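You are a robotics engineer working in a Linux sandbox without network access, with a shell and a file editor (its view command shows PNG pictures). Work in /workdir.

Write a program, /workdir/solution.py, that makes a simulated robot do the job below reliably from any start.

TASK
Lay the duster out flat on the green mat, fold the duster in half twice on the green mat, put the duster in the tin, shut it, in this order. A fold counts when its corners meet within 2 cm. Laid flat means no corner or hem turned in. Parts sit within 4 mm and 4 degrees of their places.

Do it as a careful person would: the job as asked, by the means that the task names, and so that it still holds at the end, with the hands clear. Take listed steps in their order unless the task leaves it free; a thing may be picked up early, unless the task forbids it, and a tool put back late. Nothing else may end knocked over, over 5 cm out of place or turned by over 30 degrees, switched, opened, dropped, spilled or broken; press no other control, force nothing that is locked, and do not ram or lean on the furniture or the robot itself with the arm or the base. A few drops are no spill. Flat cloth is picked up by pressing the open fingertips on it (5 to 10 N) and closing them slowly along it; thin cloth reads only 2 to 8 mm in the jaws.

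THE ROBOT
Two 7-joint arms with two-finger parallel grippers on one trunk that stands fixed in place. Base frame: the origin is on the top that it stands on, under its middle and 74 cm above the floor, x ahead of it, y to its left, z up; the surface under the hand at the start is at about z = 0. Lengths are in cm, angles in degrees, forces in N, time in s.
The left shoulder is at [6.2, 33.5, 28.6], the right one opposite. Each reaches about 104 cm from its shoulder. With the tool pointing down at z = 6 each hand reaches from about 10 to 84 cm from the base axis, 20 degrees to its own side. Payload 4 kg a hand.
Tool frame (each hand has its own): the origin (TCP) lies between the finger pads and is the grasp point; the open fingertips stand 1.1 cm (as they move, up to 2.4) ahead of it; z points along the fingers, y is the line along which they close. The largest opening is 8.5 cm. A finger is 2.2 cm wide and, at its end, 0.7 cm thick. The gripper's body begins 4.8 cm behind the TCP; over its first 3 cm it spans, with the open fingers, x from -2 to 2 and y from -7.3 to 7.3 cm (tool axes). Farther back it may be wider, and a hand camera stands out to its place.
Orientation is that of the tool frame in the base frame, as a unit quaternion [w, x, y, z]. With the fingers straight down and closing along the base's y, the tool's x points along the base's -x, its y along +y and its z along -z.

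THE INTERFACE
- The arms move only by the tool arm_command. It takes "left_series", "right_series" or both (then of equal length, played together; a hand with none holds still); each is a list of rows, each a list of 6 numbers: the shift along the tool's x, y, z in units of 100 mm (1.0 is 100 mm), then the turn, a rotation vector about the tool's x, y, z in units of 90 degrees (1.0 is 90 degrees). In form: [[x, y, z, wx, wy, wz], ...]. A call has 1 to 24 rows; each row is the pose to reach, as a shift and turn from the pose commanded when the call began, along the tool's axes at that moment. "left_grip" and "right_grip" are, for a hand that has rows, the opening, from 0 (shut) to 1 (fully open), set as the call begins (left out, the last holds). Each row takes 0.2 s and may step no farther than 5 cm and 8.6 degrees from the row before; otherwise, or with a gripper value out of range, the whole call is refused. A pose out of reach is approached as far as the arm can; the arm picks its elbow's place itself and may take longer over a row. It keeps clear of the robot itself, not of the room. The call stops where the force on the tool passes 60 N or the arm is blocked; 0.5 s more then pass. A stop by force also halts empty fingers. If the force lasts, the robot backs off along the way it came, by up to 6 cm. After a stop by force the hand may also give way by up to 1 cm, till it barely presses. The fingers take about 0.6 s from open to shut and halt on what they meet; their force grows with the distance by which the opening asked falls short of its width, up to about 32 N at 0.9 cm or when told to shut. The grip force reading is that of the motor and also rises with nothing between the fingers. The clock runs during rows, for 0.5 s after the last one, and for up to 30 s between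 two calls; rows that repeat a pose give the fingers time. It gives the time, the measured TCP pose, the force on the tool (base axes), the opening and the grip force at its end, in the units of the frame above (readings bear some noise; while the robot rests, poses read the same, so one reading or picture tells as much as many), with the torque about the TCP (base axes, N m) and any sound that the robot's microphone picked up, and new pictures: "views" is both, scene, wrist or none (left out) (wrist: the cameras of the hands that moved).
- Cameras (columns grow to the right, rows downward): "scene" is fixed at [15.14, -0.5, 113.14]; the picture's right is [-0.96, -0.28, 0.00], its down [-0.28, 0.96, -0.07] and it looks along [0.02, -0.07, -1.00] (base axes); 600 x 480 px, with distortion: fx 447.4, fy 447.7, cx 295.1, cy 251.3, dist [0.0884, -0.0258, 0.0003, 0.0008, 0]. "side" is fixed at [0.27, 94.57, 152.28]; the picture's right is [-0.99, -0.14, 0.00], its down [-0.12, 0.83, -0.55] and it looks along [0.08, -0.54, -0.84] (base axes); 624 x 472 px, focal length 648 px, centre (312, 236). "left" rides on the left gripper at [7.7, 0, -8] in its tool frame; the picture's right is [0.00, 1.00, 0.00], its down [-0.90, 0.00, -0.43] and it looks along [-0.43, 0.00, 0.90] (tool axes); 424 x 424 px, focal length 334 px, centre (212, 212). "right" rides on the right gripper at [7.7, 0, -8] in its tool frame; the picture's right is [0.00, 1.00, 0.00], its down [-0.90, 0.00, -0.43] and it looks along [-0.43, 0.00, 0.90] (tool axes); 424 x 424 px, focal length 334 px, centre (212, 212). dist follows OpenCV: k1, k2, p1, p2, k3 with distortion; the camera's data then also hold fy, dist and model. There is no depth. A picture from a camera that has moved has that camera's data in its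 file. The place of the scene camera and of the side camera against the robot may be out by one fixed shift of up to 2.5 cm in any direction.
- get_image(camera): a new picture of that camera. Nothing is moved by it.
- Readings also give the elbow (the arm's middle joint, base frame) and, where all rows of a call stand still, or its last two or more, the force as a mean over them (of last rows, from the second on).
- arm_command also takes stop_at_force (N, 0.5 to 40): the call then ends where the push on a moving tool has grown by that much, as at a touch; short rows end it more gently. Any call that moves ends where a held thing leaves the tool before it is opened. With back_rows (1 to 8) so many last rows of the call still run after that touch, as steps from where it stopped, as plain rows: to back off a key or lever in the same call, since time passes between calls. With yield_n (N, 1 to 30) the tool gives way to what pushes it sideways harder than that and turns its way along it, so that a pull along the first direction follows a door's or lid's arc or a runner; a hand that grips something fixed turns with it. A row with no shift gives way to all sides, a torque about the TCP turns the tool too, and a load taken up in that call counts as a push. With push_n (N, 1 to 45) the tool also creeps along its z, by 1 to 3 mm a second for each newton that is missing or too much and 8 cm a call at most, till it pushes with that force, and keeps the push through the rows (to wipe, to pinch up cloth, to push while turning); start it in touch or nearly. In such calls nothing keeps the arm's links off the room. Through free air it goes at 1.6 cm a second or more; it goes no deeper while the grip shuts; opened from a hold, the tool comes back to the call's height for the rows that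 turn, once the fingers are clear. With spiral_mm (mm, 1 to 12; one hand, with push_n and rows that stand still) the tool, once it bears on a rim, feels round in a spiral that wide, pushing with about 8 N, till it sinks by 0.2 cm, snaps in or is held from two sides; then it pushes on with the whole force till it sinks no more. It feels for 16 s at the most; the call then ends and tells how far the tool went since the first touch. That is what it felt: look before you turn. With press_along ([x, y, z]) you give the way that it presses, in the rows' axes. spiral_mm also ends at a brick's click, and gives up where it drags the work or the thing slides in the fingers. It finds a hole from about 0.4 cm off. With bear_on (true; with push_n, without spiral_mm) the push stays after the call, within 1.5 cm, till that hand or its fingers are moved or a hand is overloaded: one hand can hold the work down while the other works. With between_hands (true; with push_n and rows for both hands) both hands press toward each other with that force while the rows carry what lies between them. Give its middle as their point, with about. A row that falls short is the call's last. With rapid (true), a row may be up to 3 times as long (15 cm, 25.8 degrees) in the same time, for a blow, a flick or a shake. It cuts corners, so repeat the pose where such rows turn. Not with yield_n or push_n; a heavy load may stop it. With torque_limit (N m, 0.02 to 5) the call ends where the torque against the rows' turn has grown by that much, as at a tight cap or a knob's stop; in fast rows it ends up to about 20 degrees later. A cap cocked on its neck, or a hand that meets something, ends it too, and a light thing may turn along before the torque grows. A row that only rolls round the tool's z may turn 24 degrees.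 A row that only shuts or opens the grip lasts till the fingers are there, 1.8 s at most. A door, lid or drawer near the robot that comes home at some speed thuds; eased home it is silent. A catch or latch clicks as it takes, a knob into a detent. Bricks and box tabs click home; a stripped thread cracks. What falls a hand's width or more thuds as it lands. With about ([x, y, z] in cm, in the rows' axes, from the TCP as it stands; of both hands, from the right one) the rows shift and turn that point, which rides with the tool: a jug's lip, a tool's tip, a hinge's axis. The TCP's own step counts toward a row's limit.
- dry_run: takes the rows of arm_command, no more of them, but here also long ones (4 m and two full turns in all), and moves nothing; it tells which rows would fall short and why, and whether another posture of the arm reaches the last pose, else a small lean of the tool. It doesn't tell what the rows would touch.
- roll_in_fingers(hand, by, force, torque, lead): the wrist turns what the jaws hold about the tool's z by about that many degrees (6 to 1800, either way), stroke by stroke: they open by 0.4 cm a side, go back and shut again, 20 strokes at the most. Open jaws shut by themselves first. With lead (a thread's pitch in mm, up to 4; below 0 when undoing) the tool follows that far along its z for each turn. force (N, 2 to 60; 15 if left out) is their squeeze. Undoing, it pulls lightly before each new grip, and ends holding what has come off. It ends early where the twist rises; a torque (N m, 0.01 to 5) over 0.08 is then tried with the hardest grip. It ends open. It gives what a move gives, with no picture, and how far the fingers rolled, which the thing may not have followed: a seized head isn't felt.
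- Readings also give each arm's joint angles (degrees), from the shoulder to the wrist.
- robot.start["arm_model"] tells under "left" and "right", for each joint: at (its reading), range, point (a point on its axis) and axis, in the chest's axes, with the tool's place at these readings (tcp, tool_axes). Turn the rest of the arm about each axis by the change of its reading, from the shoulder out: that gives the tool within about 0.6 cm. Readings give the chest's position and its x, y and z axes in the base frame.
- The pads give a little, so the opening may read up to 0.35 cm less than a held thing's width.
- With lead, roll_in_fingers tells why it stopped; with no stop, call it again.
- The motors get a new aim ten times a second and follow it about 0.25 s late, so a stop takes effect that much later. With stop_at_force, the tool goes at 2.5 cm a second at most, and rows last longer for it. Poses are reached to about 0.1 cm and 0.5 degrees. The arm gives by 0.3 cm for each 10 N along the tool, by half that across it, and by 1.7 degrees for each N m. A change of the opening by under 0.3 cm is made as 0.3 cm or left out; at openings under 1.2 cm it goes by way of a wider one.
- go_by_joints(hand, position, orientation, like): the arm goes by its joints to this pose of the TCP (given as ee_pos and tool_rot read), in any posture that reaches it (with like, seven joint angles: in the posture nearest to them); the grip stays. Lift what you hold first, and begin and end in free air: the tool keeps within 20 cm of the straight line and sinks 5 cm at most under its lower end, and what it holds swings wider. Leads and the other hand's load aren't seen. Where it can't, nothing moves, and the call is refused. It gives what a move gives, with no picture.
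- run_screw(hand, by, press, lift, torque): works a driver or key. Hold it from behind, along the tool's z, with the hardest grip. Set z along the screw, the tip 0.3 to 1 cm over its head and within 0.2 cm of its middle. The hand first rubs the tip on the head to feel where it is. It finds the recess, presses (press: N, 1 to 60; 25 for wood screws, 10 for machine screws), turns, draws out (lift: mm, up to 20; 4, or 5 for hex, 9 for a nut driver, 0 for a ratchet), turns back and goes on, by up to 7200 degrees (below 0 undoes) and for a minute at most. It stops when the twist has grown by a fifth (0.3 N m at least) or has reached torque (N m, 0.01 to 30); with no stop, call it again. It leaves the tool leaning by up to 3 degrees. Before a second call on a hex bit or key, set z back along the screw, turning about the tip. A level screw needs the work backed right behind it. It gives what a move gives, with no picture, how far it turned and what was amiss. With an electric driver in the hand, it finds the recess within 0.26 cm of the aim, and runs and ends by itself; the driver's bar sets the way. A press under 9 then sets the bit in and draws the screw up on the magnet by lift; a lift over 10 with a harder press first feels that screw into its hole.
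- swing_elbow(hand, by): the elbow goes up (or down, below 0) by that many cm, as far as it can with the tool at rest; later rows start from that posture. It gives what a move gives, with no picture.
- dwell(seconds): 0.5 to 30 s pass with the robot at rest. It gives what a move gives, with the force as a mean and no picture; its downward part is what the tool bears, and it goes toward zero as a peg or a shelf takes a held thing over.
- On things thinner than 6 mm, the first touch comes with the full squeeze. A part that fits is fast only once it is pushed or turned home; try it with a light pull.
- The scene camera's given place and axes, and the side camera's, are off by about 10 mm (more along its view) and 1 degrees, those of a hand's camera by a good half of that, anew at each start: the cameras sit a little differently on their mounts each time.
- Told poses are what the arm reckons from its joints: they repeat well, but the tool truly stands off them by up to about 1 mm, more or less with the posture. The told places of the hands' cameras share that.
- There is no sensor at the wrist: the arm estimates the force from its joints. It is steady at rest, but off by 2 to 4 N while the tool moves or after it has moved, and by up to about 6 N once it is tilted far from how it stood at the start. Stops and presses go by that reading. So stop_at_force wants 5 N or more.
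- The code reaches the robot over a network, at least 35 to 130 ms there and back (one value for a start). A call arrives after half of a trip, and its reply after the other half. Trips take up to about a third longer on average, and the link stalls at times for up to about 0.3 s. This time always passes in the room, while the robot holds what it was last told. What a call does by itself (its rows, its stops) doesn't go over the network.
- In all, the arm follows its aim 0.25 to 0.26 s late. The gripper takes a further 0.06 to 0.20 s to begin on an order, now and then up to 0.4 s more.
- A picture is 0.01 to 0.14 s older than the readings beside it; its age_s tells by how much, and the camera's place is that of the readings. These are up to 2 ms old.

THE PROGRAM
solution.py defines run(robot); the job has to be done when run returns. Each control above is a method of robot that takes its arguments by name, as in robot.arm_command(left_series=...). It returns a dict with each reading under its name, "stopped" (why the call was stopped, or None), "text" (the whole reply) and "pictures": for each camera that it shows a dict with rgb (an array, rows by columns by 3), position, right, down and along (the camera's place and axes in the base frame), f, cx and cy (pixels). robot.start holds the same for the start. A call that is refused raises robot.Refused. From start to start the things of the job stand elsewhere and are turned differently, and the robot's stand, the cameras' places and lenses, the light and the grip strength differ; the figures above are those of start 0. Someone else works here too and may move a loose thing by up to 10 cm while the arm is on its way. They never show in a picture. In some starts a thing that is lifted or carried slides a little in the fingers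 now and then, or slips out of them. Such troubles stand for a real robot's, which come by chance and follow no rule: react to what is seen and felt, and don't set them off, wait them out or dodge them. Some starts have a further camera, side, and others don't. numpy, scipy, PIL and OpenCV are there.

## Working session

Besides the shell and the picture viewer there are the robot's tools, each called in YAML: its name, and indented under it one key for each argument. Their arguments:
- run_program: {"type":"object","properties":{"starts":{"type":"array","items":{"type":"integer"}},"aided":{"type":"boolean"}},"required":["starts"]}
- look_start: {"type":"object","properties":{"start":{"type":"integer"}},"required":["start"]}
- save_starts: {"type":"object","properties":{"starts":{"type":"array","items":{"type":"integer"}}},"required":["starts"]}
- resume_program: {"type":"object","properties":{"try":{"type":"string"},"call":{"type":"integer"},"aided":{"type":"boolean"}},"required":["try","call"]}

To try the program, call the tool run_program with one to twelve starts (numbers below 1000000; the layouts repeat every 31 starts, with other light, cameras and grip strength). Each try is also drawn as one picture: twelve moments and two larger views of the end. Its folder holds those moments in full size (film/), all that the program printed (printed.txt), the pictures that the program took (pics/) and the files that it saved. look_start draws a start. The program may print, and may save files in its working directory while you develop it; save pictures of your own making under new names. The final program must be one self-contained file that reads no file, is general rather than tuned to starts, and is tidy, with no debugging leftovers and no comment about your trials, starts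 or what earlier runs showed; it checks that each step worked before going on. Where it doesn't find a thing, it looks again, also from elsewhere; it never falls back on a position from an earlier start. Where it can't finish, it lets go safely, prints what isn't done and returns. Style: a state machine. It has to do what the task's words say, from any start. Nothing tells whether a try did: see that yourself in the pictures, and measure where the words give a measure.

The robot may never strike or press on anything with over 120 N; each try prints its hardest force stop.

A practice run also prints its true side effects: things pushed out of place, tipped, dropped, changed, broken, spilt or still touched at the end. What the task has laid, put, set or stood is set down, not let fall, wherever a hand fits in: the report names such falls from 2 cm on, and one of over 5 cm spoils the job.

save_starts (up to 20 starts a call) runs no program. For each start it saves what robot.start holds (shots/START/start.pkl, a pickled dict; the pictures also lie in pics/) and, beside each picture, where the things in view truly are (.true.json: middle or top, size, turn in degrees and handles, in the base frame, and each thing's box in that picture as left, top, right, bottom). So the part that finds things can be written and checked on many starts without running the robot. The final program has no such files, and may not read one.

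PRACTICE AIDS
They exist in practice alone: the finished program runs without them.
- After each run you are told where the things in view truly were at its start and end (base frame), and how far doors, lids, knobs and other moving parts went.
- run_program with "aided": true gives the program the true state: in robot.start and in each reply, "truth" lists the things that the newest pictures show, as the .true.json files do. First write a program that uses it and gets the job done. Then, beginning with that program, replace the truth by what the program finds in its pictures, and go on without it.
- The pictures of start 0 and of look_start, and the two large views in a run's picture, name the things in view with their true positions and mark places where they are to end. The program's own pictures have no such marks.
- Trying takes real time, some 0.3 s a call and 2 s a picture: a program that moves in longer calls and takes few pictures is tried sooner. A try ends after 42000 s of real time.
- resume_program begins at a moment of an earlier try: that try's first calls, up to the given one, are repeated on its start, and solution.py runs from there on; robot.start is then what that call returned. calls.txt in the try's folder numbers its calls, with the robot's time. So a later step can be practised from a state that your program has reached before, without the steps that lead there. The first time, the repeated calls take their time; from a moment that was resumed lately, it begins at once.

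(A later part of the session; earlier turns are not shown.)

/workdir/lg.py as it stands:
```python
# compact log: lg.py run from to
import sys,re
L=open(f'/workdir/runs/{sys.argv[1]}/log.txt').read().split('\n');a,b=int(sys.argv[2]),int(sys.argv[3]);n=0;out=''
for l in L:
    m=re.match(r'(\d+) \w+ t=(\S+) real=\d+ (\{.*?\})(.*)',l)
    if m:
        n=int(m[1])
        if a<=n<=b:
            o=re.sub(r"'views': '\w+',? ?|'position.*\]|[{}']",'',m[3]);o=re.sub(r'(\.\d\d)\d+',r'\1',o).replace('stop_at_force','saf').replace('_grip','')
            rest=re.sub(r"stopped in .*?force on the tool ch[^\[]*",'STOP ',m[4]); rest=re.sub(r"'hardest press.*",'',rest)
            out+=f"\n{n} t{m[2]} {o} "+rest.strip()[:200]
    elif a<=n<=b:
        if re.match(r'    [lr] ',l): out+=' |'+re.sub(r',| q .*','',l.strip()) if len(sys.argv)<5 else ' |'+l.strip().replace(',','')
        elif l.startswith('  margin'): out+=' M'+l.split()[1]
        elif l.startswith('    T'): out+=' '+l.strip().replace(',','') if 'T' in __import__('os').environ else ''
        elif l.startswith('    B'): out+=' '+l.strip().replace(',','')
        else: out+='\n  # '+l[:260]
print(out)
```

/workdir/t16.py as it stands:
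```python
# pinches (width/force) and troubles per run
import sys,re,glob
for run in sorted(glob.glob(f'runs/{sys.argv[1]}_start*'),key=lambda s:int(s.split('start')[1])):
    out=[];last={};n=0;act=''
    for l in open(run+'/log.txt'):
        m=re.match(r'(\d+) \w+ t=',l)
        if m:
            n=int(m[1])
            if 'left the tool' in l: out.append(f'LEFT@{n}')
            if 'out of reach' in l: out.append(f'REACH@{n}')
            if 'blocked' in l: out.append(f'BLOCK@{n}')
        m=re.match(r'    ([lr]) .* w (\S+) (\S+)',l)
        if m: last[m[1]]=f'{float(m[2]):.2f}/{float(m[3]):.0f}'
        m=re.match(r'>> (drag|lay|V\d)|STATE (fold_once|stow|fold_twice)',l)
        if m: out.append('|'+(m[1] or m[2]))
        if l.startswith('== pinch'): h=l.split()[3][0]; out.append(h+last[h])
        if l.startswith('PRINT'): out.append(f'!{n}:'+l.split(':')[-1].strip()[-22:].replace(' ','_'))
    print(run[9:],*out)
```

run_program:
  starts: [7,9,10,11,12,13,16,17,18,20,21,22]
  aided: true

```text
start 7: the program ran to its end; ended at 777 s after 408 calls; force stops 0; side effects: none; picture: runs/031_start7/film.png
truly, at the start (base frame, cm): duster middle [9.1, -15.8, 1.7], its own corners [[3.7, -15.0, 0.1], [9.0, -26.4, 0.1], [13.0, -25.5, 0.3], [14.0, -2.2, 0.5]], 38% lying open; green mat top [15.0, 17.0, 0.2], turned -90.0 degrees; tin top [48.3, -1.7, 0.4], turned 23.0 degrees; tin middle [48.3, -1.7, 2.5], turned 23.0 degrees; tin lid middle [38.9, -34.9, 1.8], turned 36.0 degrees
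truly, at the end (base frame, cm): duster middle [21.4, 17.3, 0.7], its own corners [[8.2, 4.9, 0.3], [8.0, 27.0, 1.3], [33.1, 28.6, 1.4], [35.7, 5.5, 0.1]], 81% lying open; tin top [54.3, -2.2, 0.4], turned 2.0 degrees; tin middle [54.3, -2.2, 2.5], turned 2.0 degrees; tin lid middle [38.9, -34.9, 1.8], turned 36.0 degrees; new screen middle [24.0, 46.5, 1.3], turned -90.0 degrees; screen rest middle [23.5, 46.5, 0.6], turned -90.0 degrees; yellow scrap tray middle [8.0, 45.5, 1.3], turned -90.0 degrees; keypad phone leaflet middle [43.4, 64.0, 13.3], turned -90.0 degrees; red battery cover middle [17.5, 64.0, 2.4], turned -90.0 degrees
spread: the left hand does not get through
ENOUGH

start 9: the program ran to its end; ended at 828 s after 383 calls; force stops 0; side effects: none; picture: runs/031_start9/film.png
truly, at the start (base frame, cm): duster middle [10.0, -14.5, 1.8], its own corners [[5.1, -11.8, 0.1], [12.5, -23.7, 0.1], [12.6, -24.7, 0.1], [13.1, -2.9, 0.3]], 33% lying open; green mat top [15.0, 17.0, 0.2], turned -90.0 degrees; tin top [43.8, -10.2, 0.4], turned -142.0 degrees; tin middle [43.8, -10.2, 2.5], turned -142.0 degrees; tin lid middle [36.9, -37.2, 1.8], turned -91.0 degrees
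truly, at the end (base frame, cm): duster middle [22.7, 13.5, 0.4], its own corners [[11.4, -1.6, 1.3], [38.1, 2.4, 0.1], [33.5, 28.9, 1.3], [7.3, 24.0, 1.7]], 95% lying open; green mat top [15.0, 17.0, 0.2], turned -90.0 degrees; tin top [54.0, -10.1, 0.4], turned 180.0 degrees; tin middle [54.0, -10.1, 2.5], turned 180.0 degrees; tin lid middle [36.9, -37.2, 1.8], turned -91.0 degrees; new screen middle [24.0, 46.5, 1.3], turned -90.0 degrees; screen rest middle [23.5, 46.5, 0.6], turned -90.0 degrees; yellow scrap tray middle [8.0, 45.5, 1.3], turned -90.0 degrees; keypad phone leaflet middle [43.4, 64.0, 13.3], turned -90.0 degrees; red battery cover middle [17.5, 64.0, 2.4], turned -90.0 degrees; inner frame middle [17.5, 64.0, 2.4], turned -90.0 degrees
spread: there is no room for the arms
spread: there is no room for the arms
spread: there is no room for the arms
spread: there is no room for the arms
spread: there is no room for the arms
spread: there is no room for the arms
ENOUGH

start 10: the program ran to its end; ended at 722 s after 376 calls; force stops 0; side effects: none; picture: runs/031_start10/film.png
truly, at the start (base frame, cm): duster middle [7.4, -15.2, 1.6], its own corners [[7.5, -13.6, 0.1], [4.7, -24.4, 0.4], [7.4, -26.1, 0.1], [15.8, -4.5, 0.1]], 36% lying open; green mat top [15.0, 17.0, 0.2], turned -90.0 degrees; tin top [42.0, -10.4, 0.4], turned 20.0 degrees; tin middle [42.0, -10.4, 2.5], turned 20.0 degrees; tin lid middle [32.5, -38.0, 1.8], turned -82.0 degrees
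truly, at the end (base frame, cm): duster middle [43.8, -11.4, 2.1], its own corners [[37.8, -17.2, 0.5], [49.3, -10.4, 0.5], [44.9, -14.9, 0.5], [38.5, -15.6, 0.7]], 26% lying open; green mat top [15.0, 17.0, 0.2], turned -90.0 degrees; tin top [42.1, -10.5, 0.4], turned 20.0 degrees; tin middle [42.1, -10.5, 2.5], turned 20.0 degrees; tin lid middle [42.2, -10.4, 6.1], turned -69.0 degrees; keypad phone leaflet middle [43.4, 64.0, 13.3], turned -90.0 degrees; new screen middle [24.0, 46.5, 1.3], turned -90.0 degrees; screen rest middle [23.5, 46.5, 0.6], turned -90.0 degrees; yellow scrap tray middle [8.0, 45.5, 1.3], turned -90.0 degrees

start 11: the program ran to its end; ended at 749 s after 374 calls; force stops 0; side effects: none; picture: runs/031_start11/film.png
truly, at the start (base frame, cm): duster middle [7.4, -16.6, 1.5], its own corners [[6.2, -13.6, 0.1], [5.0, -26.4, 2.2], [8.5, -26.6, 0.1], [14.1, -4.7, 0.1]], 35% lying open; green mat top [15.0, 17.0, 0.2], turned -90.0 degrees; tin top [41.4, -9.1, 0.4], turned -145.0 degrees; tin middle [41.4, -9.1, 2.5], turned -145.0 degrees; tin lid middle [32.9, -38.6, 1.8], turned -163.0 degrees
truly, at the end (base frame, cm): duster middle [40.7, -8.0, 1.9], its own corners [[35.1, -11.8, 2.0], [35.1, -2.7, 1.9], [47.2, -8.7, 0.5], [40.5, -15.5, 1.1]], 24% lying open; green mat top [15.0, 17.0, 0.2], turned -90.0 degrees; tin top [41.5, -9.2, 0.4], turned -146.0 degrees; tin middle [41.5, -9.2, 2.5], turned -146.0 degrees; tin lid middle [41.6, -9.1, 6.1], turned -146.0 degrees; red battery cover middle [17.5, 64.0, 2.4], turned -90.0 degrees; inner frame middle [17.5, 64.0, 2.4], turned -90.0 degrees; keypad phone leaflet middle [43.4, 64.0, 13.3], turned -90.0 degrees; new screen middle [24.0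, 46.5, 1.3], turned -90.0 degrees; screen rest middle [23.5, 46.5, 0.6], turned -90.0 degrees; yellow scrap tray middle [8.0, 45.5, 1.3], turned -90.0 degrees

start 12: the program ran to its end; ended at 744 s after 368 calls; force stops 0; side effects: none; picture: runs/031_start12/film.png
truly, at the start (base frame, cm): duster middle [9.6, -16.7, 1.7], its own corners [[4.2, -14.1, 0.1], [10.2, -26.0, 0.5], [14.6, -26.5, 0.1], [15.7, -4.3, 0.1]], 40% lying open; green mat top [15.0, 17.0, 0.2], turned -90.0 degrees; tin top [46.4, -12.5, 0.4], turned 16.0 degrees; tin middle [46.4, -12.5, 2.5], turned 16.0 degrees; tin lid middle [38.1, -39.3, 1.8], turned 62.0 degrees
truly, at the end (base frame, cm): duster middle [21.9, 16.0, 0.5], its own corners [[37.9, 4.7, 0.2], [31.9, 29.3, 0.3], [7.5, 27.6, 2.4], [11.2, 2.3, 1.5]], 91% lying open; green mat top [15.0, 17.0, 0.2], turned -90.0 degrees; tin top [50.6, -18.4, 0.4], turned 16.0 degrees; tin middle [50.6, -18.4, 2.5], turned 16.0 degrees; tin lid middle [38.1, -39.3, 1.8], turned 62.0 degrees; new screen middle [24.0, 46.5, 1.3], turned -90.0 degrees; screen rest middle [23.5, 46.5, 0.6], turned -90.0 degrees; yellow scrap tray middle [8.0, 45.5, 1.3], turned -90.0 degrees; keypad phone leaflet middle [43.4, 64.0, 13.3], turned -90.0 degrees
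ENOUGH

start 13: the program ran to its end; ended at 799 s after 422 calls; force stops 0; side effects: none; picture: runs/031_start13/film.png
truly, at the start (base frame, cm): duster middle [11.0, -14.7, 1.9], its own corners [[5.2, -12.3, 0.1], [7.0, -22.9, 2.4], [15.6, -25.1, 0.7], [14.3, -2.1, 0.1]], 37% lying open; green mat top [15.0, 17.0, 0.2], turned -90.0 degrees; tin top [45.9, -3.6, 0.4], turned 78.0 degrees; tin middle [45.9, -3.6, 2.5], turned 78.0 degrees; tin lid middle [37.1, -37.6, 1.8], turned 18.0 degrees
truly, at the end (base frame, cm): duster middle [16.2, 16.3, 0.4], its own corners [[8.0, -1.0, 0.3], [-1.5, 24.7, 1.3], [24.7, 33.0, 1.4], [32.1, 8.2, 2.8]], 96% lying open; green mat top [15.0, 17.0, 0.2], turned -90.0 degrees; tin top [54.1, -3.6, 0.4], turned 90.0 degrees; tin middle [54.1, -3.6, 2.5], turned 90.0 degrees; tin lid middle [37.1, -37.6, 1.8], turned 18.0 degrees; red battery cover middle [17.5, 64.0, 2.4], turned -90.0 degrees; inner frame middle [17.5, 64.0, 2.4], turned -90.0 degrees; yellow scrap tray middle [8.0, 45.5, 1.3], turned -90.0 degrees; keypad phone leaflet middle [43.4, 64.0, 13.3], turned -90.0 degrees; new screen middle [24.0, 46.5, 1.3], turned -90.0 degrees; screen rest middle [23.5, 46.5, 0.6], turned -90.0 degrees
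spread: the duster does not come into the fingers
ENOUGH

start 16: the program ran to its end; ended at 693 s after 333 calls; force stops 0; side effects: none; picture: runs/031_start16/film.png
truly, at the start (base frame, cm): duster middle [6.5, -16.4, 1.9], its own corners [[2.0, -12.1, 0.1], [3.5, -24.8, 0.2], [3.7, -22.7, 0.3], [14.1, -4.4, 0.2]], 27% lying open; green mat top [15.0, 17.0, 0.2], turned -90.0 degrees; tin top [37.9, -13.7, 0.4], turned 18.0 degrees; tin middle [37.9, -13.7, 2.5], turned 18.0 degrees; tin lid middle [34.2, -42.9, 1.8], turned 23.0 degrees
truly, at the end (base frame, cm): duster middle [37.3, -13.4, 1.7], its own corners [[34.8, -16.9, 0.5], [34.2, -15.5, 0.8], [33.7, -20.5, 2.5], [36.1, -21.5, 1.6]], 23% lying open; green mat top [15.0, 17.0, 0.2], turned -90.0 degrees; tin top [38.0, -13.8, 0.4], turned 17.0 degrees; tin middle [38.0, -13.8, 2.5], turned 17.0 degrees; tin lid middle [37.9, -13.9, 6.1], turned 17.0 degrees; inner frame middle [17.5, 64.0, 2.4], turned -90.0 degrees; keypad phone leaflet middle [43.4, 64.0, 13.3], turned -90.0 degrees; new screen middle [24.0, 46.5, 1.3], turned -90.0 degrees; screen rest middle [23.5, 46.5, 0.6], turned -90.0 degrees; yellow scrap tray middle [8.0, 45.5, 1.3], turned -90.0 degrees
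spread: the duster slipped out of the fingers

start 17: the program ran to its end; ended at 779 s after 377 calls; force stops 0; side effects: none; picture: runs/031_start17/film.png
truly, at the start (base frame, cm): duster middle [5.8, -16.9, 1.6], its own corners [[4.5, -13.2, 0.1], [4.4, -25.8, 0.2], [6.6, -27.1, 0.1], [14.0, -6.1, 0.1]], 34% lying open; green mat top [15.0, 17.0, 0.2], turned -90.0 degrees; tin top [36.8, -12.3, 0.4], turned -82.0 degrees; tin middle [36.8, -12.3, 2.5], turned -82.0 degrees; tin lid middle [41.7, -38.4, 1.8], turned 111.0 degrees
truly, at the end (base frame, cm): duster middle [19.1, 14.9, 0.4], its own corners [[11.0, -1.8, 0.3], [35.3, 6.0, 0.2], [28.0, 30.6, 1.9], [2.5, 23.2, 1.1]], 97% lying open; green mat top [15.0, 17.0, 0.2], turned -90.0 degrees; tin top [52.9, -12.4, 0.4], turned -90.0 degrees; tin middle [52.9, -12.4, 2.5], turned -90.0 degrees; tin lid middle [41.7, -38.4, 1.8], turned 111.0 degrees; red battery cover middle [17.5, 64.0, 2.4], turned -90.0 degrees; inner frame middle [17.5, 64.0, 2.4], turned -90.0 degrees; keypad phone leaflet middle [43.4, 64.0, 13.3], turned -90.0 degrees; new screen middle [24.0, 46.5, 1.3], turned -90.0 degrees; screen rest middle [23.5, 46.5, 0.6], turned -90.0 degrees; yellow scrap tray middle [8.0, 45.5, 1.3], turned -90.0 degrees
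ENOUGH

start 18: the program ran to its end; ended at 1031 s after 465 calls; force stops 0; side effects: none; picture: runs/031_start18/film.png
truly, at the start (base frame, cm): duster middle [5.9, -16.4, 1.6], its own corners [[1.4, -11.7, 0.1], [3.3, -25.5, 0.5], [10.5, -27.0, 2.5], [10.3, -3.1, 0.1]], 38% lying open; green mat top [15.0, 17.0, 0.2], turned -90.0 degrees; tin top [48.5, 1.0, 0.4], turned -90.0 degrees; tin middle [48.5, 1.0, 2.5], turned -90.0 degrees; tin lid middle [31.1, -39.0, 1.8], turned -119.0 degrees
truly, at the end (base frame, cm): duster middle [48.1, 2.7, 1.8], its own corners [[44.3, 10.6, 0.1], [42.8, 9.7, 0.4], [46.2, 7.3, 3.0], [47.6, 7.5, 2.5]], 22% lying open; green mat top [15.0, 17.0, 0.2], turned -90.0 degrees; tin top [54.7, 0.9, 0.4], turned -90.0 degrees; tin middle [54.7, 0.9, 2.5], turned -90.0 degrees; tin lid middle [31.1, -39.0, 1.8], turned -119.0 degrees
spread: the duster is not where it was
spread: the duster is not where it was
spread: the duster is not where it was
spread: the duster is not where it was
spread: the duster is not where it was
spread: the duster is not where it was
spread: the duster is not where it was
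spread: the duster is not where it was
spread: the duster is not where it was
spread: the duster is not where it was
spread: the duster is not where it was
ENOUGH

start 20: the program ran to its end; ended at 688 s after 343 calls; force stops 0; side effects: none; picture: runs/031_start20/film.png
truly, at the start (base frame, cm): duster middle [9.0, -16.4, 1.8], its own corners [[4.9, -11.6, 0.1], [5.7, -23.6, 0.2], [12.4, -27.9, 0.1], [15.7, -4.9, 0.2]], 35% lying open; green mat top [15.0, 17.0, 0.2], turned -90.0 degrees; tin top [48.9, 2.0, 0.4], turned 79.0 degrees; tin middle [48.9, 2.0, 2.5], turned 79.0 degrees; tin lid middle [39.7, -37.2, 1.8], turned -146.0 degrees
truly, at the end (base frame, cm): duster middle [21.9, 19.3, 0.5], its own corners [[32.9, 31.2, 0.7], [38.5, 10.4, 0.8], [11.7, 3.3, 1.0], [8.5, 24.2, 1.7]], 86% lying open; green mat top [15.0, 17.0, 0.2], turned -90.0 degrees; tin top [53.2, 2.1, 0.4], turned 90.0 degrees; tin middle [53.2, 2.1, 2.5], turned 90.0 degrees; tin lid middle [39.7, -37.2, 1.8], turned -146.0 degrees; new screen middle [24.0, 46.5, 1.3], turned -90.0 degrees; screen rest middle [23.5, 46.5, 0.6], turned -90.0 degrees; red battery cover middle [17.5, 64.0, 2.4], turned -90.0 degrees; inner frame middle [17.5, 64.0, 2.4], turned -90.0 degrees; keypad phone leaflet middle [43.4, 64.0, 13.3], turned -90.0 degrees; yellow scrap tray middle [8.0, 45.5, 1.3], turned -90.0 degrees
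spread: the duster slipped out of the fingers
ENOUGH

start 21: the program ran to its end; ended at 873 s after 442 calls; force stops 0; side effects: none; picture: runs/031_start21/film.png
truly, at the start (base frame, cm): duster middle [9.9, -14.8, 1.7], its own corners [[5.4, -10.1, 0.1], [6.1, -22.1, 1.2], [11.0, -24.4, 3.0], [14.9, -2.1, 0.1]], 35% lying open; green mat top [15.0, 17.0, 0.2], turned -90.0 degrees; tin top [45.0, -9.9, 0.4], turned 134.0 degrees; tin middle [45.0, -9.9, 2.5], turned 134.0 degrees; tin lid middle [42.0, -38.3, 1.8], turned 36.0 degrees
truly, at the end (base frame, cm): duster middle [23.8, 14.9, 0.6], its own corners [[19.1, 0.6, 1.7], [17.2, 27.2, 1.3], [17.0, 28.8, 0.3], [17.7, 2.3, 0.3]], 50% lying open; green mat top [15.0, 17.0, 0.2], turned -90.0 degrees; tin top [53.2, -10.0, 0.4], turned 90.0 degrees; tin middle [53.2, -10.0, 2.5], turned 90.0 degrees; tin lid middle [42.0, -38.3, 1.8], turned 36.0 degrees; new screen middle [24.0, 46.5, 1.3], turned -90.0 degrees; screen rest middle [23.5, 46.5, 0.6], turned -90.0 degrees; yellow scrap tray middle [8.0, 45.5, 1.3], turned -90.0 degrees; keypad phone leaflet middle [43.4, 64.0, 13.3], turned -90.0 degrees; red battery cover middle [17.5, 64.0, 2.4], turned -90.0 degrees
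ENOUGH

start 22: the program ran to its end; ended at 758 s after 367 calls; force stops 0; side effects: none; picture: runs/031_start22/film.png
truly, at the start (base frame, cm): duster middle [6.4, -16.7, 2.0], its own corners [[4.3, -12.2, 0.1], [3.0, -26.5, 0.1], [9.0, -27.5, 0.1], [12.1, -6.0, 0.1]], 35% lying open; green mat top [15.0, 17.0, 0.2], turned -90.0 degrees; tin top [36.5, -13.7, 0.4], turned 95.0 degrees; tin middle [36.5, -13.7, 2.5], turned 95.0 degrees; tin lid middle [34.8, -42.9, 1.8], turned 176.0 degrees
truly, at the end (base frame, cm): duster middle [20.5, 13.8, 0.4], its own corners [[12.3, -2.8, 1.4], [4.0, 21.8, 1.9], [29.0, 30.6, 1.5], [36.5, 6.3, 0.1]], 95% lying open; green mat top [15.0, 17.0, 0.2], turned -90.0 degrees; tin top [40.5, -21.5, 0.4], turned 95.0 degrees; tin middle [40.5, -21.5, 2.5], turned 95.0 degrees; tin lid middle [34.8, -42.9, 1.8], turned 176.0 degrees; keypad phone leaflet middle [43.4, 64.0, 13.3], turned -90.0 degrees; screen rest middle [23.5, 46.5, 0.6], turned -90.0 degrees; yellow scrap tray middle [8.0, 45.5, 1.3], turned -90.0 degrees
spread: the duster slipped out of the fingers
ENOUGH
```

```bash
cd /workdir && python3 t16.py 031; R=1 python3 st.py 170 12 031_start7 031_start9 031_start10 031_start11 031_start12 031_start13
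```

```text
start7 |drag l0.20/42 |lay r0.23/42 l0.20/42 |fold_once r0.20/42 l0.20/42 |fold_twice l0.51/5 |stow r0.23/42 LEFT@197 r0.23/42 r0.23/41 |drag l0.16/42 |lay r0.23/42 !276:d_does_not_get_through |lay r0.39/5 l0.23/41 |lay r0.00/33 r0.00/29 r0.08/41 l0.20/41 |lay r0.47/6 l0.23/41 !408:PRINT_ENOUGH
start9 |lay r0.00/33 r0.24/41 l0.19/42 REACH@137 REACH@138 !138:s_no_room_for_the_arms REACH@142 !142:s_no_room_for_the_arms REACH@146 !146:s_no_room_for_the_arms REACH@150 !150:s_no_room_for_the_arms REACH@154 !154:s_no_room_for_the_arms REACH@158 !158:s_no_room_for_the_arms |lay r0.19/42 l0.19/41 REACH@240 REACH@241 REACH@242 REACH@243 |lay r0.19/42 l0.19/43 REACH@326 REACH@328 REACH@329 |lay r0.19/42 l0.24/42 !383:PRINT_ENOUGH
start10 |drag l0.15/39 |lay r0.25/39 l0.21/39 |lay r0.21/39 l0.25/38 |lay r0.25/39 l0.25/39 |fold_once r0.11/39 l0.25/39 |fold_twice l0.44/30 |stow r0.21/39 r0.21/39 r0.21/39
start11 |lay LEFT@64 r0.00/21 r0.20/33 l0.24/32 |lay r0.24/33 l0.24/33 |lay LEFT@145 r0.24/33 l0.24/33 |lay REACH@177 r0.24/32 l0.16/32 |fold_once r0.24/32 l0.24/33 |fold_twice l0.36/33 |stow r1.00/22
start12 |drag l0.05/33 |lay r0.25/32 l0.25/33 |lay LEFT@116 r0.15/33 l0.25/33 |lay r0.25/33 l0.20/33 REACH@242 REACH@243 |lay r0.25/33 l0.20/33 REACH@310 REACH@311 REACH@312 REACH@313 |lay r0.35/4 l0.25/33 !368:PRINT_ENOUGH
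start13 |lay LEFT@75 r0.00/20 r0.20/30 l0.24/31 |lay r0.00/25 r0.00/25 r0.00/25 !151:_come_into_the_fingers |lay r0.24/31 l0.24/31 |lay r0.60/4 l0.24/30 |lay r0.32/3 l0.24/30 |lay r0.24/30 l0.24/30 REACH@394 REACH@395 !422:PRINT_ENOUGH
start16 |drag l0.15/36 LEFT@49 !49:ped_out_of_the_fingers |lay r0.23/35 l0.19/36 |lay r0.34/4 l0.23/36 |fold_once r0.19/35 l0.23/36 |fold_twice LEFT@269 l0.46/36 |stow r0.80/36
start17 |lay r0.20/40 l0.20/40 |lay LEFT@100 r0.00/30 LEFT@112 r0.00/32 r0.23/40 LEFT@131 l0.20/39 |lay r0.16/40 l0.23/39 |lay r0.20/40 l0.23/40 |lay r0.16/40 l0.23/40 REACH@359 REACH@361 REACH@362 !377:PRINT_ENOUGH
start18 |drag l0.19/25 |lay r0.24/25 l0.24/25 |fold_once r0.24/25 l0.24/24 |fold_twice l0.24/25 l0.32/3 l0.35/4 |stow r0.19/25 r0.24/24 r0.19/26 |drag !330:er_is_not_where_it_was |drag !344:er_is_not_where_it_was |drag !358:er_is_not_where_it_was |drag !371:er_is_not_where_it_was |drag !384:er_is_not_where_it_was |drag !398:er_is_not_where_it_was |drag !411:er_is_not_where_it_was |drag !424:er_is_not_where_it_was |drag !437:er_is_not_where_it_was |drag !450:er_is_not_where_it_was |drag !463:er_is_not_where_it_was !465:PRINT_ENOUGH
start20 |lay r0.25/37 l0.25/37 |lay r0.19/37 l0.09/37 LEFT@136 !136:ped_out_of_the_fingers |lay r0.19/37 l0.31/37 |lay r0.19/37 l0.19/36 |lay r0.25/37 l0.25/37 |lay r0.15/37 l0.19/36 |lay r0.37/8 l0.25/37 !343:PRINT_ENOUGH
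start21 |drag l0.22/34 |lay r0.22/34 l0.25/35 |lay r0.25/35 l0.14/34 |lay LEFT@229 r0.00/28 LEFT@240 r0.00/28 r0.22/34 l0.25/35 |lay r0.40/7 l0.25/34 |fold_once r0.14/34 l0.25/34 !442:PRINT_ENOUGH
start22 |lay r0.21/44 l0.21/44 REACH@124 REACH@125 |lay r0.83/19 l0.75/10 LEFT@171 !171:ped_out_of_the_fingers |lay r0.23/44 l0.23/44 |lay r0.21/44 l0.29/44 |lay r0.29/13 l0.29/44 |lay r0.21/44 l0.21/44 !367:PRINT_ENOUGH
```

View /workdir/m.png

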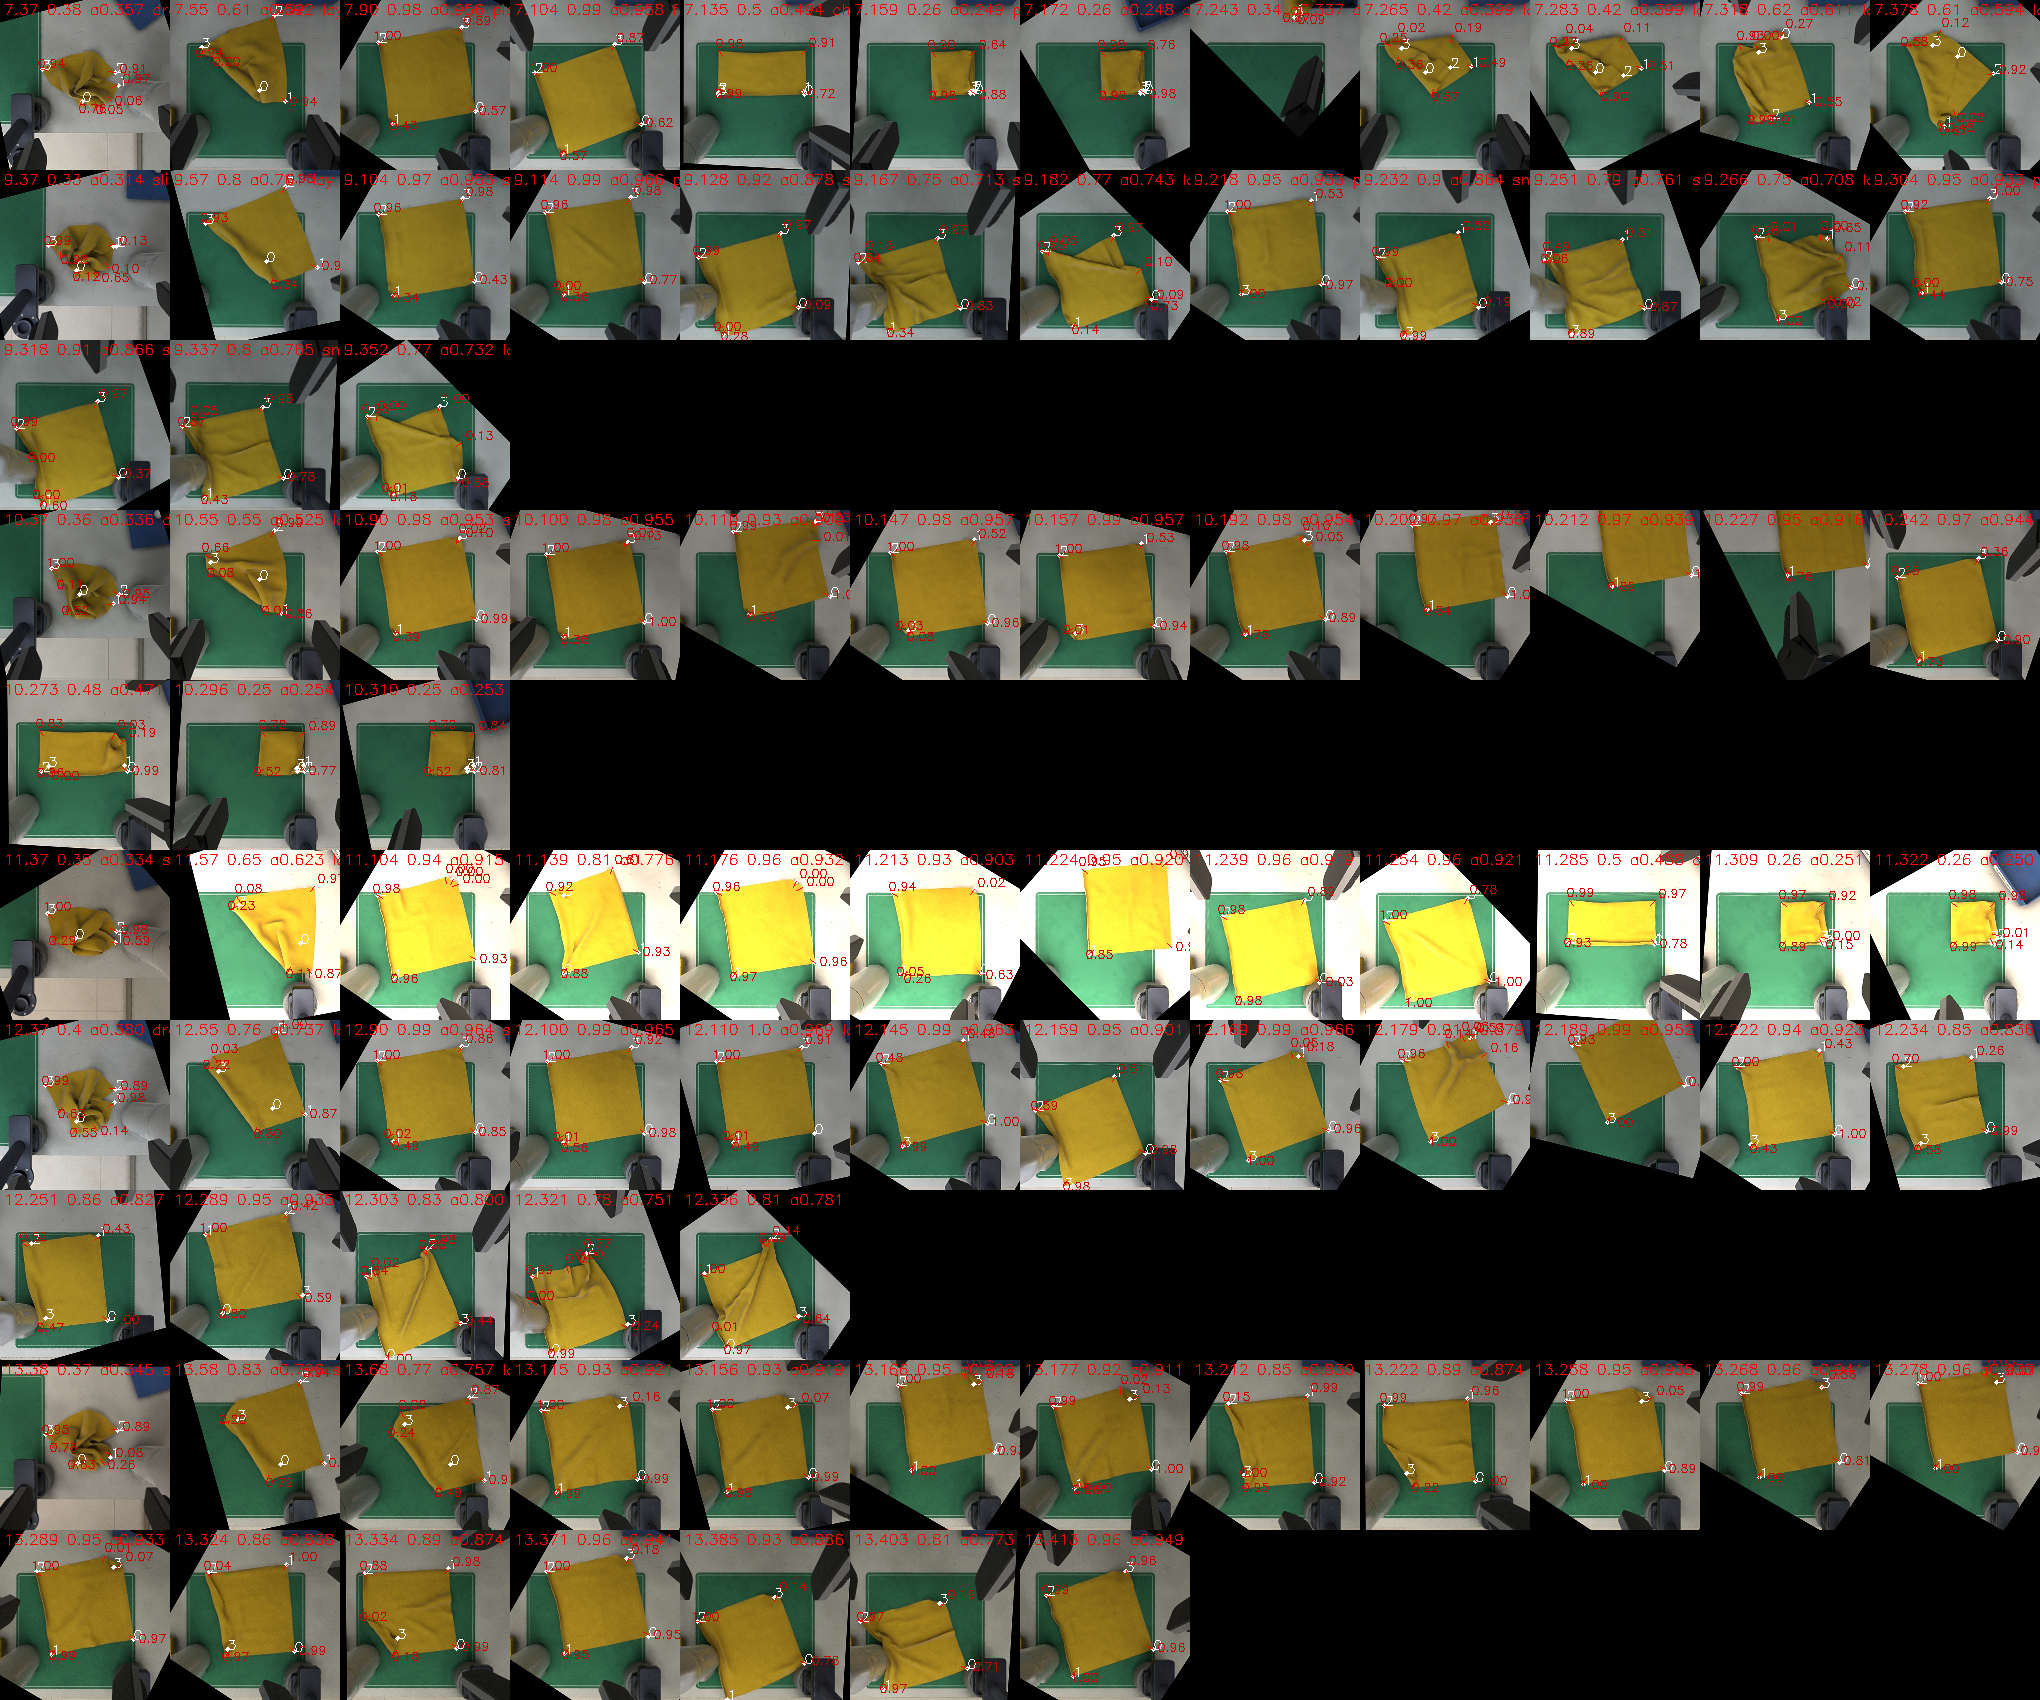

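```bash
cd /workdir && R=1 python3 st.py 170 12 031_start16 031_start17 031_start18 031_start20 031_start21 031_start22; T=1 python3 lg.py 031_start9 104 130 | cut -c1-260
```

```text
104 t238.9   |r [20.69 9.03 37.82] F [0.3 -1.9 -0.6] w 8.53 0.0 T [[11.4 -1.8 0.3] [7.1 23.9 1.9] [32.8 28.7 1.4] [37.8 2.0 0.1]] top 1.9 open 0.97 B tin [54.0 -10.1 2.5] 180.0 0 B tin lid [36.9 -37.2 1.8] -91.0 0
  # == find_duster [.] -> Outline(a0.953 open1.00 [Tip([37.7, 2.0] 143 q0.98) Tip([33.1, 29.0] -122 q0.93) Tip([6.4, 24.1] -27 q0.33) Tip([11.5, -1.9] 62 q0.37)])
  # == flaws [[Tip([33.1, 29.0] 234 q0.94) Tip([6.4, 24.1] 324 q0.34) Tip([11.5, -1.9] 414 q0.38) Tip([37.7, 2.0] 504 q0.99)]] -> [1.42 1.12]
  # >> smooth [. R([21.94, 13.47] 8.8 [27.8, 27.8] t0.0) [Tip([33.1, 29.0] 234 q0.94) Tip([6.4, 24.1] 324 q0.34) Tip([11.5, -1.9] 414 q0.38) Tip([37.7, 2.0] 504 q0.99)] 0]
  # >> tug [. Tip([33.1, 29.0] 234 q0.94) [0.8, 1.1]] M11.2
105 t242.2 right: 0.07  |r [27.69 21.73 13.74] F [-0.9 -0.8 0.1] w 0.65 0.1
106 t243.8   |r [27.8 21.65 13.71] F [-1.3 -0.1 0.5] w 0.65 0.0 T [[11.4 -1.8 0.3] [7.1 23.9 1.9] [32.8 28.7 1.4] [37.8 2.0 0.1]] top 1.9 open 0.97 B tin [54.0 -10.1 2.5] 180.0 0 B tin lid [36.9 -37.2 1.8] -91.0 0
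  # == hover [. right [30.7, 25.8, 0.3, 53.8, -1.2, -1.6] 0.60] -> Outline(a0.152 open0.53 [Tip([32.7, 28.8] -118 q1.00)])
  # == differs [] -> False
107 t245.6 right: 0.07  |r [30.61 25.75 3.55] F [0.1 -0.4 0.3] w 0.65 0.0
108 t247.0 saf: 5 STOP |r [30.67 25.75 2.83] F [-0.2 -0.6 2.4] w 0.65 0.1
109 t248.0 push_n: 5.3  |r [30.67 25.76 2.81] F [-0.5 -1.4 4.8] w 0.65 0.1
110 t248.8 push_n: 5.3  |r [31.43 26.81 2.78] F [-3.2 -4.4 5.4] w 0.65 0.0 M2.1
111 t251.1   |r [35.06 31.54 2.9] F [-0.7 -0.6 0.2] w 0.65 0.0
112 t252.3   |r [35.06 31.58 12.89] F [0.4 -0.2 -0.4] w 0.65 0.1
  # STATE spread after call 112 t 252.3 M2.1
113 t256.0 right: 1.0  |r [19.81 9.56 37.87] F [1.4 -2.3 0.3] w 8.53 0.0
114 t257.6   |r [19.73 9.44 37.87] F [1.5 -2.4 0.1] w 8.53 0.2 T [[11.3 -1.7 0.3] [7.5 24.0 1.9] [33.6 29.6 1.4] [38.1 2.6 0.1]] top 1.9 open 0.99 B tin [54.0 -10.1 2.5] 180.0 0 B tin lid [36.9 -37.2 1.8] -91.0 0
  # == find_duster [.] -> Outline(a0.966 open1.00 [Tip([38.1, 2.7] 144 q0.98) Tip([33.7, 29.9] -124 q0.98) Tip([9.5, 25.7] -72 q0.00) Tip([7.0, 24.2] -30 q0.25) Tip([11.6, -1.9] 65 q0.78)])
  # == flaws [[Tip([33.7, 29.9] 234 q0.99) Tip([7.0, 24.2] 324 q0.26) Tip([11.6, -1.9] 414 q0.79) Tip([38.1, 2.7] 504 q0.99)]] -> [1.27 1.00]
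  # >> place [. R([22.25, 13.85] 9.1 [27.8, 27.8] t0.0) [Tip([33.7, 29.9] 234 q0.99) Tip([7.0, 24.2] 324 q0.26) Tip([11.6, -1.9] 414 q0.79) Tip([38.1, 2.7] 504 q0.99)]]
  # == resting_place [R([22.25, 13.85] 9.1 [27.8, 27.8] t0.0) R([15.2, 16.96] -0.3 [36.5, 37.6] t0.2)] -> R([15.68, 15.96] 18.5 [27.8, 27.8] t0.0)
  # >> tug [. Tip([7.0, 24.2] 324 q0.26) [-8.9, 0.5] 9.38] M1.2
115 t262.3 right: 0.07  |r [10.47 21.67 13.65] F [-0.7 -1.6 0.1] w 0.57 0.0
116 t263.1   |r [10.47 21.64 13.7] F [-0.7 -1.6 0.1] w 0.57 0.0 T [[11.3 -1.7 0.3] [7.5 24.0 1.9] [33.6 29.6 1.4] [38.1 2.6 0.1]] top 1.9 open 0.99 B tin [54.0 -10.1 2.5] 180.0 0 B tin lid [36.9 -37.2 1.8] -91.0 0
  # == hover [. right [10.2, 21.8, 0.5, -35.9, 6.5, -4.7] 0.60] -> Outline(a0.188 open0.51 [Tip([9.1, 25.9] -73 q0.00) Tip([6.6, 24.6] -29 q0.40)])
  # == differs [] -> False
117 t264.7 right: 0.07  |r [10.48 21.65 3.69] F [-0.2 -0.8 2.3] w 0.57 0.1
118 t266.1 saf: 5 STOP |r [10.49 21.71 2.87] F [0.5 -0.7 2.3] w 0.57 0.1
119 t267.2 push_n: 7.3  |r [10.49 21.71 2.85] F [0.3 -2.1 7.0] w 0.59 0.6 M2.1
120 t269.8 push_n: 7.3  |r [2.26 22.36 2.8] F [6.7 -0.2 5.3] w 0.65 0.3 M1.3
121 t272.0   |r [-2.96 24.6 2.88] F [4.1 -2.4 3.8] w 0.59 0.1 M1.8
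122 t274.3   |r [-2.64 24.33 12.65] F [1.2 -1.4 0.5] w 0.57 0.0
  # STATE spread after call 122 t 274.3 M2.6
123 t277.9 right: 1.0  |r [12.82 15.45 37.8] F [-0.1 -0.2 0.0] w 8.53 0.0
124 t278.8   |r [12.79 15.45 37.78] F [-0.2 -0.4 0.3] w 8.53 0.3 T [[3.4 3.2 0.3] [-5.4 27.2 1.8] [19.2 35.2 1.3] [26.9 8.9 0.3]] top 1.8 open 0.92 B tin [54.0 -10.1 2.5] 180.0 0 B tin lid [36.9 -37.2 1.8] -91.0 0 M6.8
125 t282.7 right: 1.0  |r [10.6 13.3 37.91] F [0.9 -1.3 -1.4] w 8.53 0.1
126 t283.5   |r [10.63 13.32 37.88] F [0.9 -1.4 -1.4] w 8.53 0.0 T [[3.4 3.2 0.3] [-5.4 27.2 1.8] [19.2 35.2 1.3] [26.9 8.9 0.3]] top 1.8 open 0.92 B tin [54.0 -10.1 2.5] 180.0 0 B tin lid [36.9 -37.2 1.8] -91.0 0 M4.4
127 t287.1 right: 1.0  |r [15.86 18.44 37.83] F [-0.4 -0.6 0.2] w 8.53 0.0
128 t287.9   |r [15.86 18.39 37.81] F [0.3 -0.7 0.6] w 8.53 0.1 T [[3.4 3.2 0.3] [-5.4 27.2 1.8] [19.2 35.2 1.3] [26.9 8.9 0.3]] top 1.8 open 0.92 B tin [54.0 -10.1 2.5] 180.0 0 B tin lid [36.9 -37.2 1.8] -91.0 0
  # == find_duster [.] -> Outline(a0.878 open0.83 [Tip([26.9, 8.9] 148 q0.99) Tip([19.2, 35.4] -114 q1.00) Tip([-3.3, 28.9] -66 q0.00) Tip([-5.7, 27.2] -25 q0.31)])
  # == flaws [[Tip([19.2, 35.4] 239 q1.01) Tip([-5.7, 27.2] 329 q0.32) Tip([-0.0, 2.0] 419 q0.00) Tip([26.9, 8.9] 509 q1.00)]] -> [1.68 0.92]
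  # >> smooth [. R([10.04, 18.9] 14.2 [27.8, 27.8] t0.0) [Tip([19.2, 35.4] 239 q1.01) Tip([-5.7, 27.2] 329 q0.32) Tip([-0.0, 2.0] 419 q0.00) Tip([26.9, 8.9] 509 q1.00)] 0]
  # >> tug [. Tip([8.2, 28.4] 284 q0.00) [-1.1, 4.2]] M0.7
129 t294.3 right: 0.07  |r [12.29 21.4 24.09] F [0.5 -0.7 0.1] w 0.68 0.0
130 t298.9 right: 0.07  |r [9.69 23.9 13.85] F [1.6 -1.3 -0.4] w 0.68 0.1 M0.7
```

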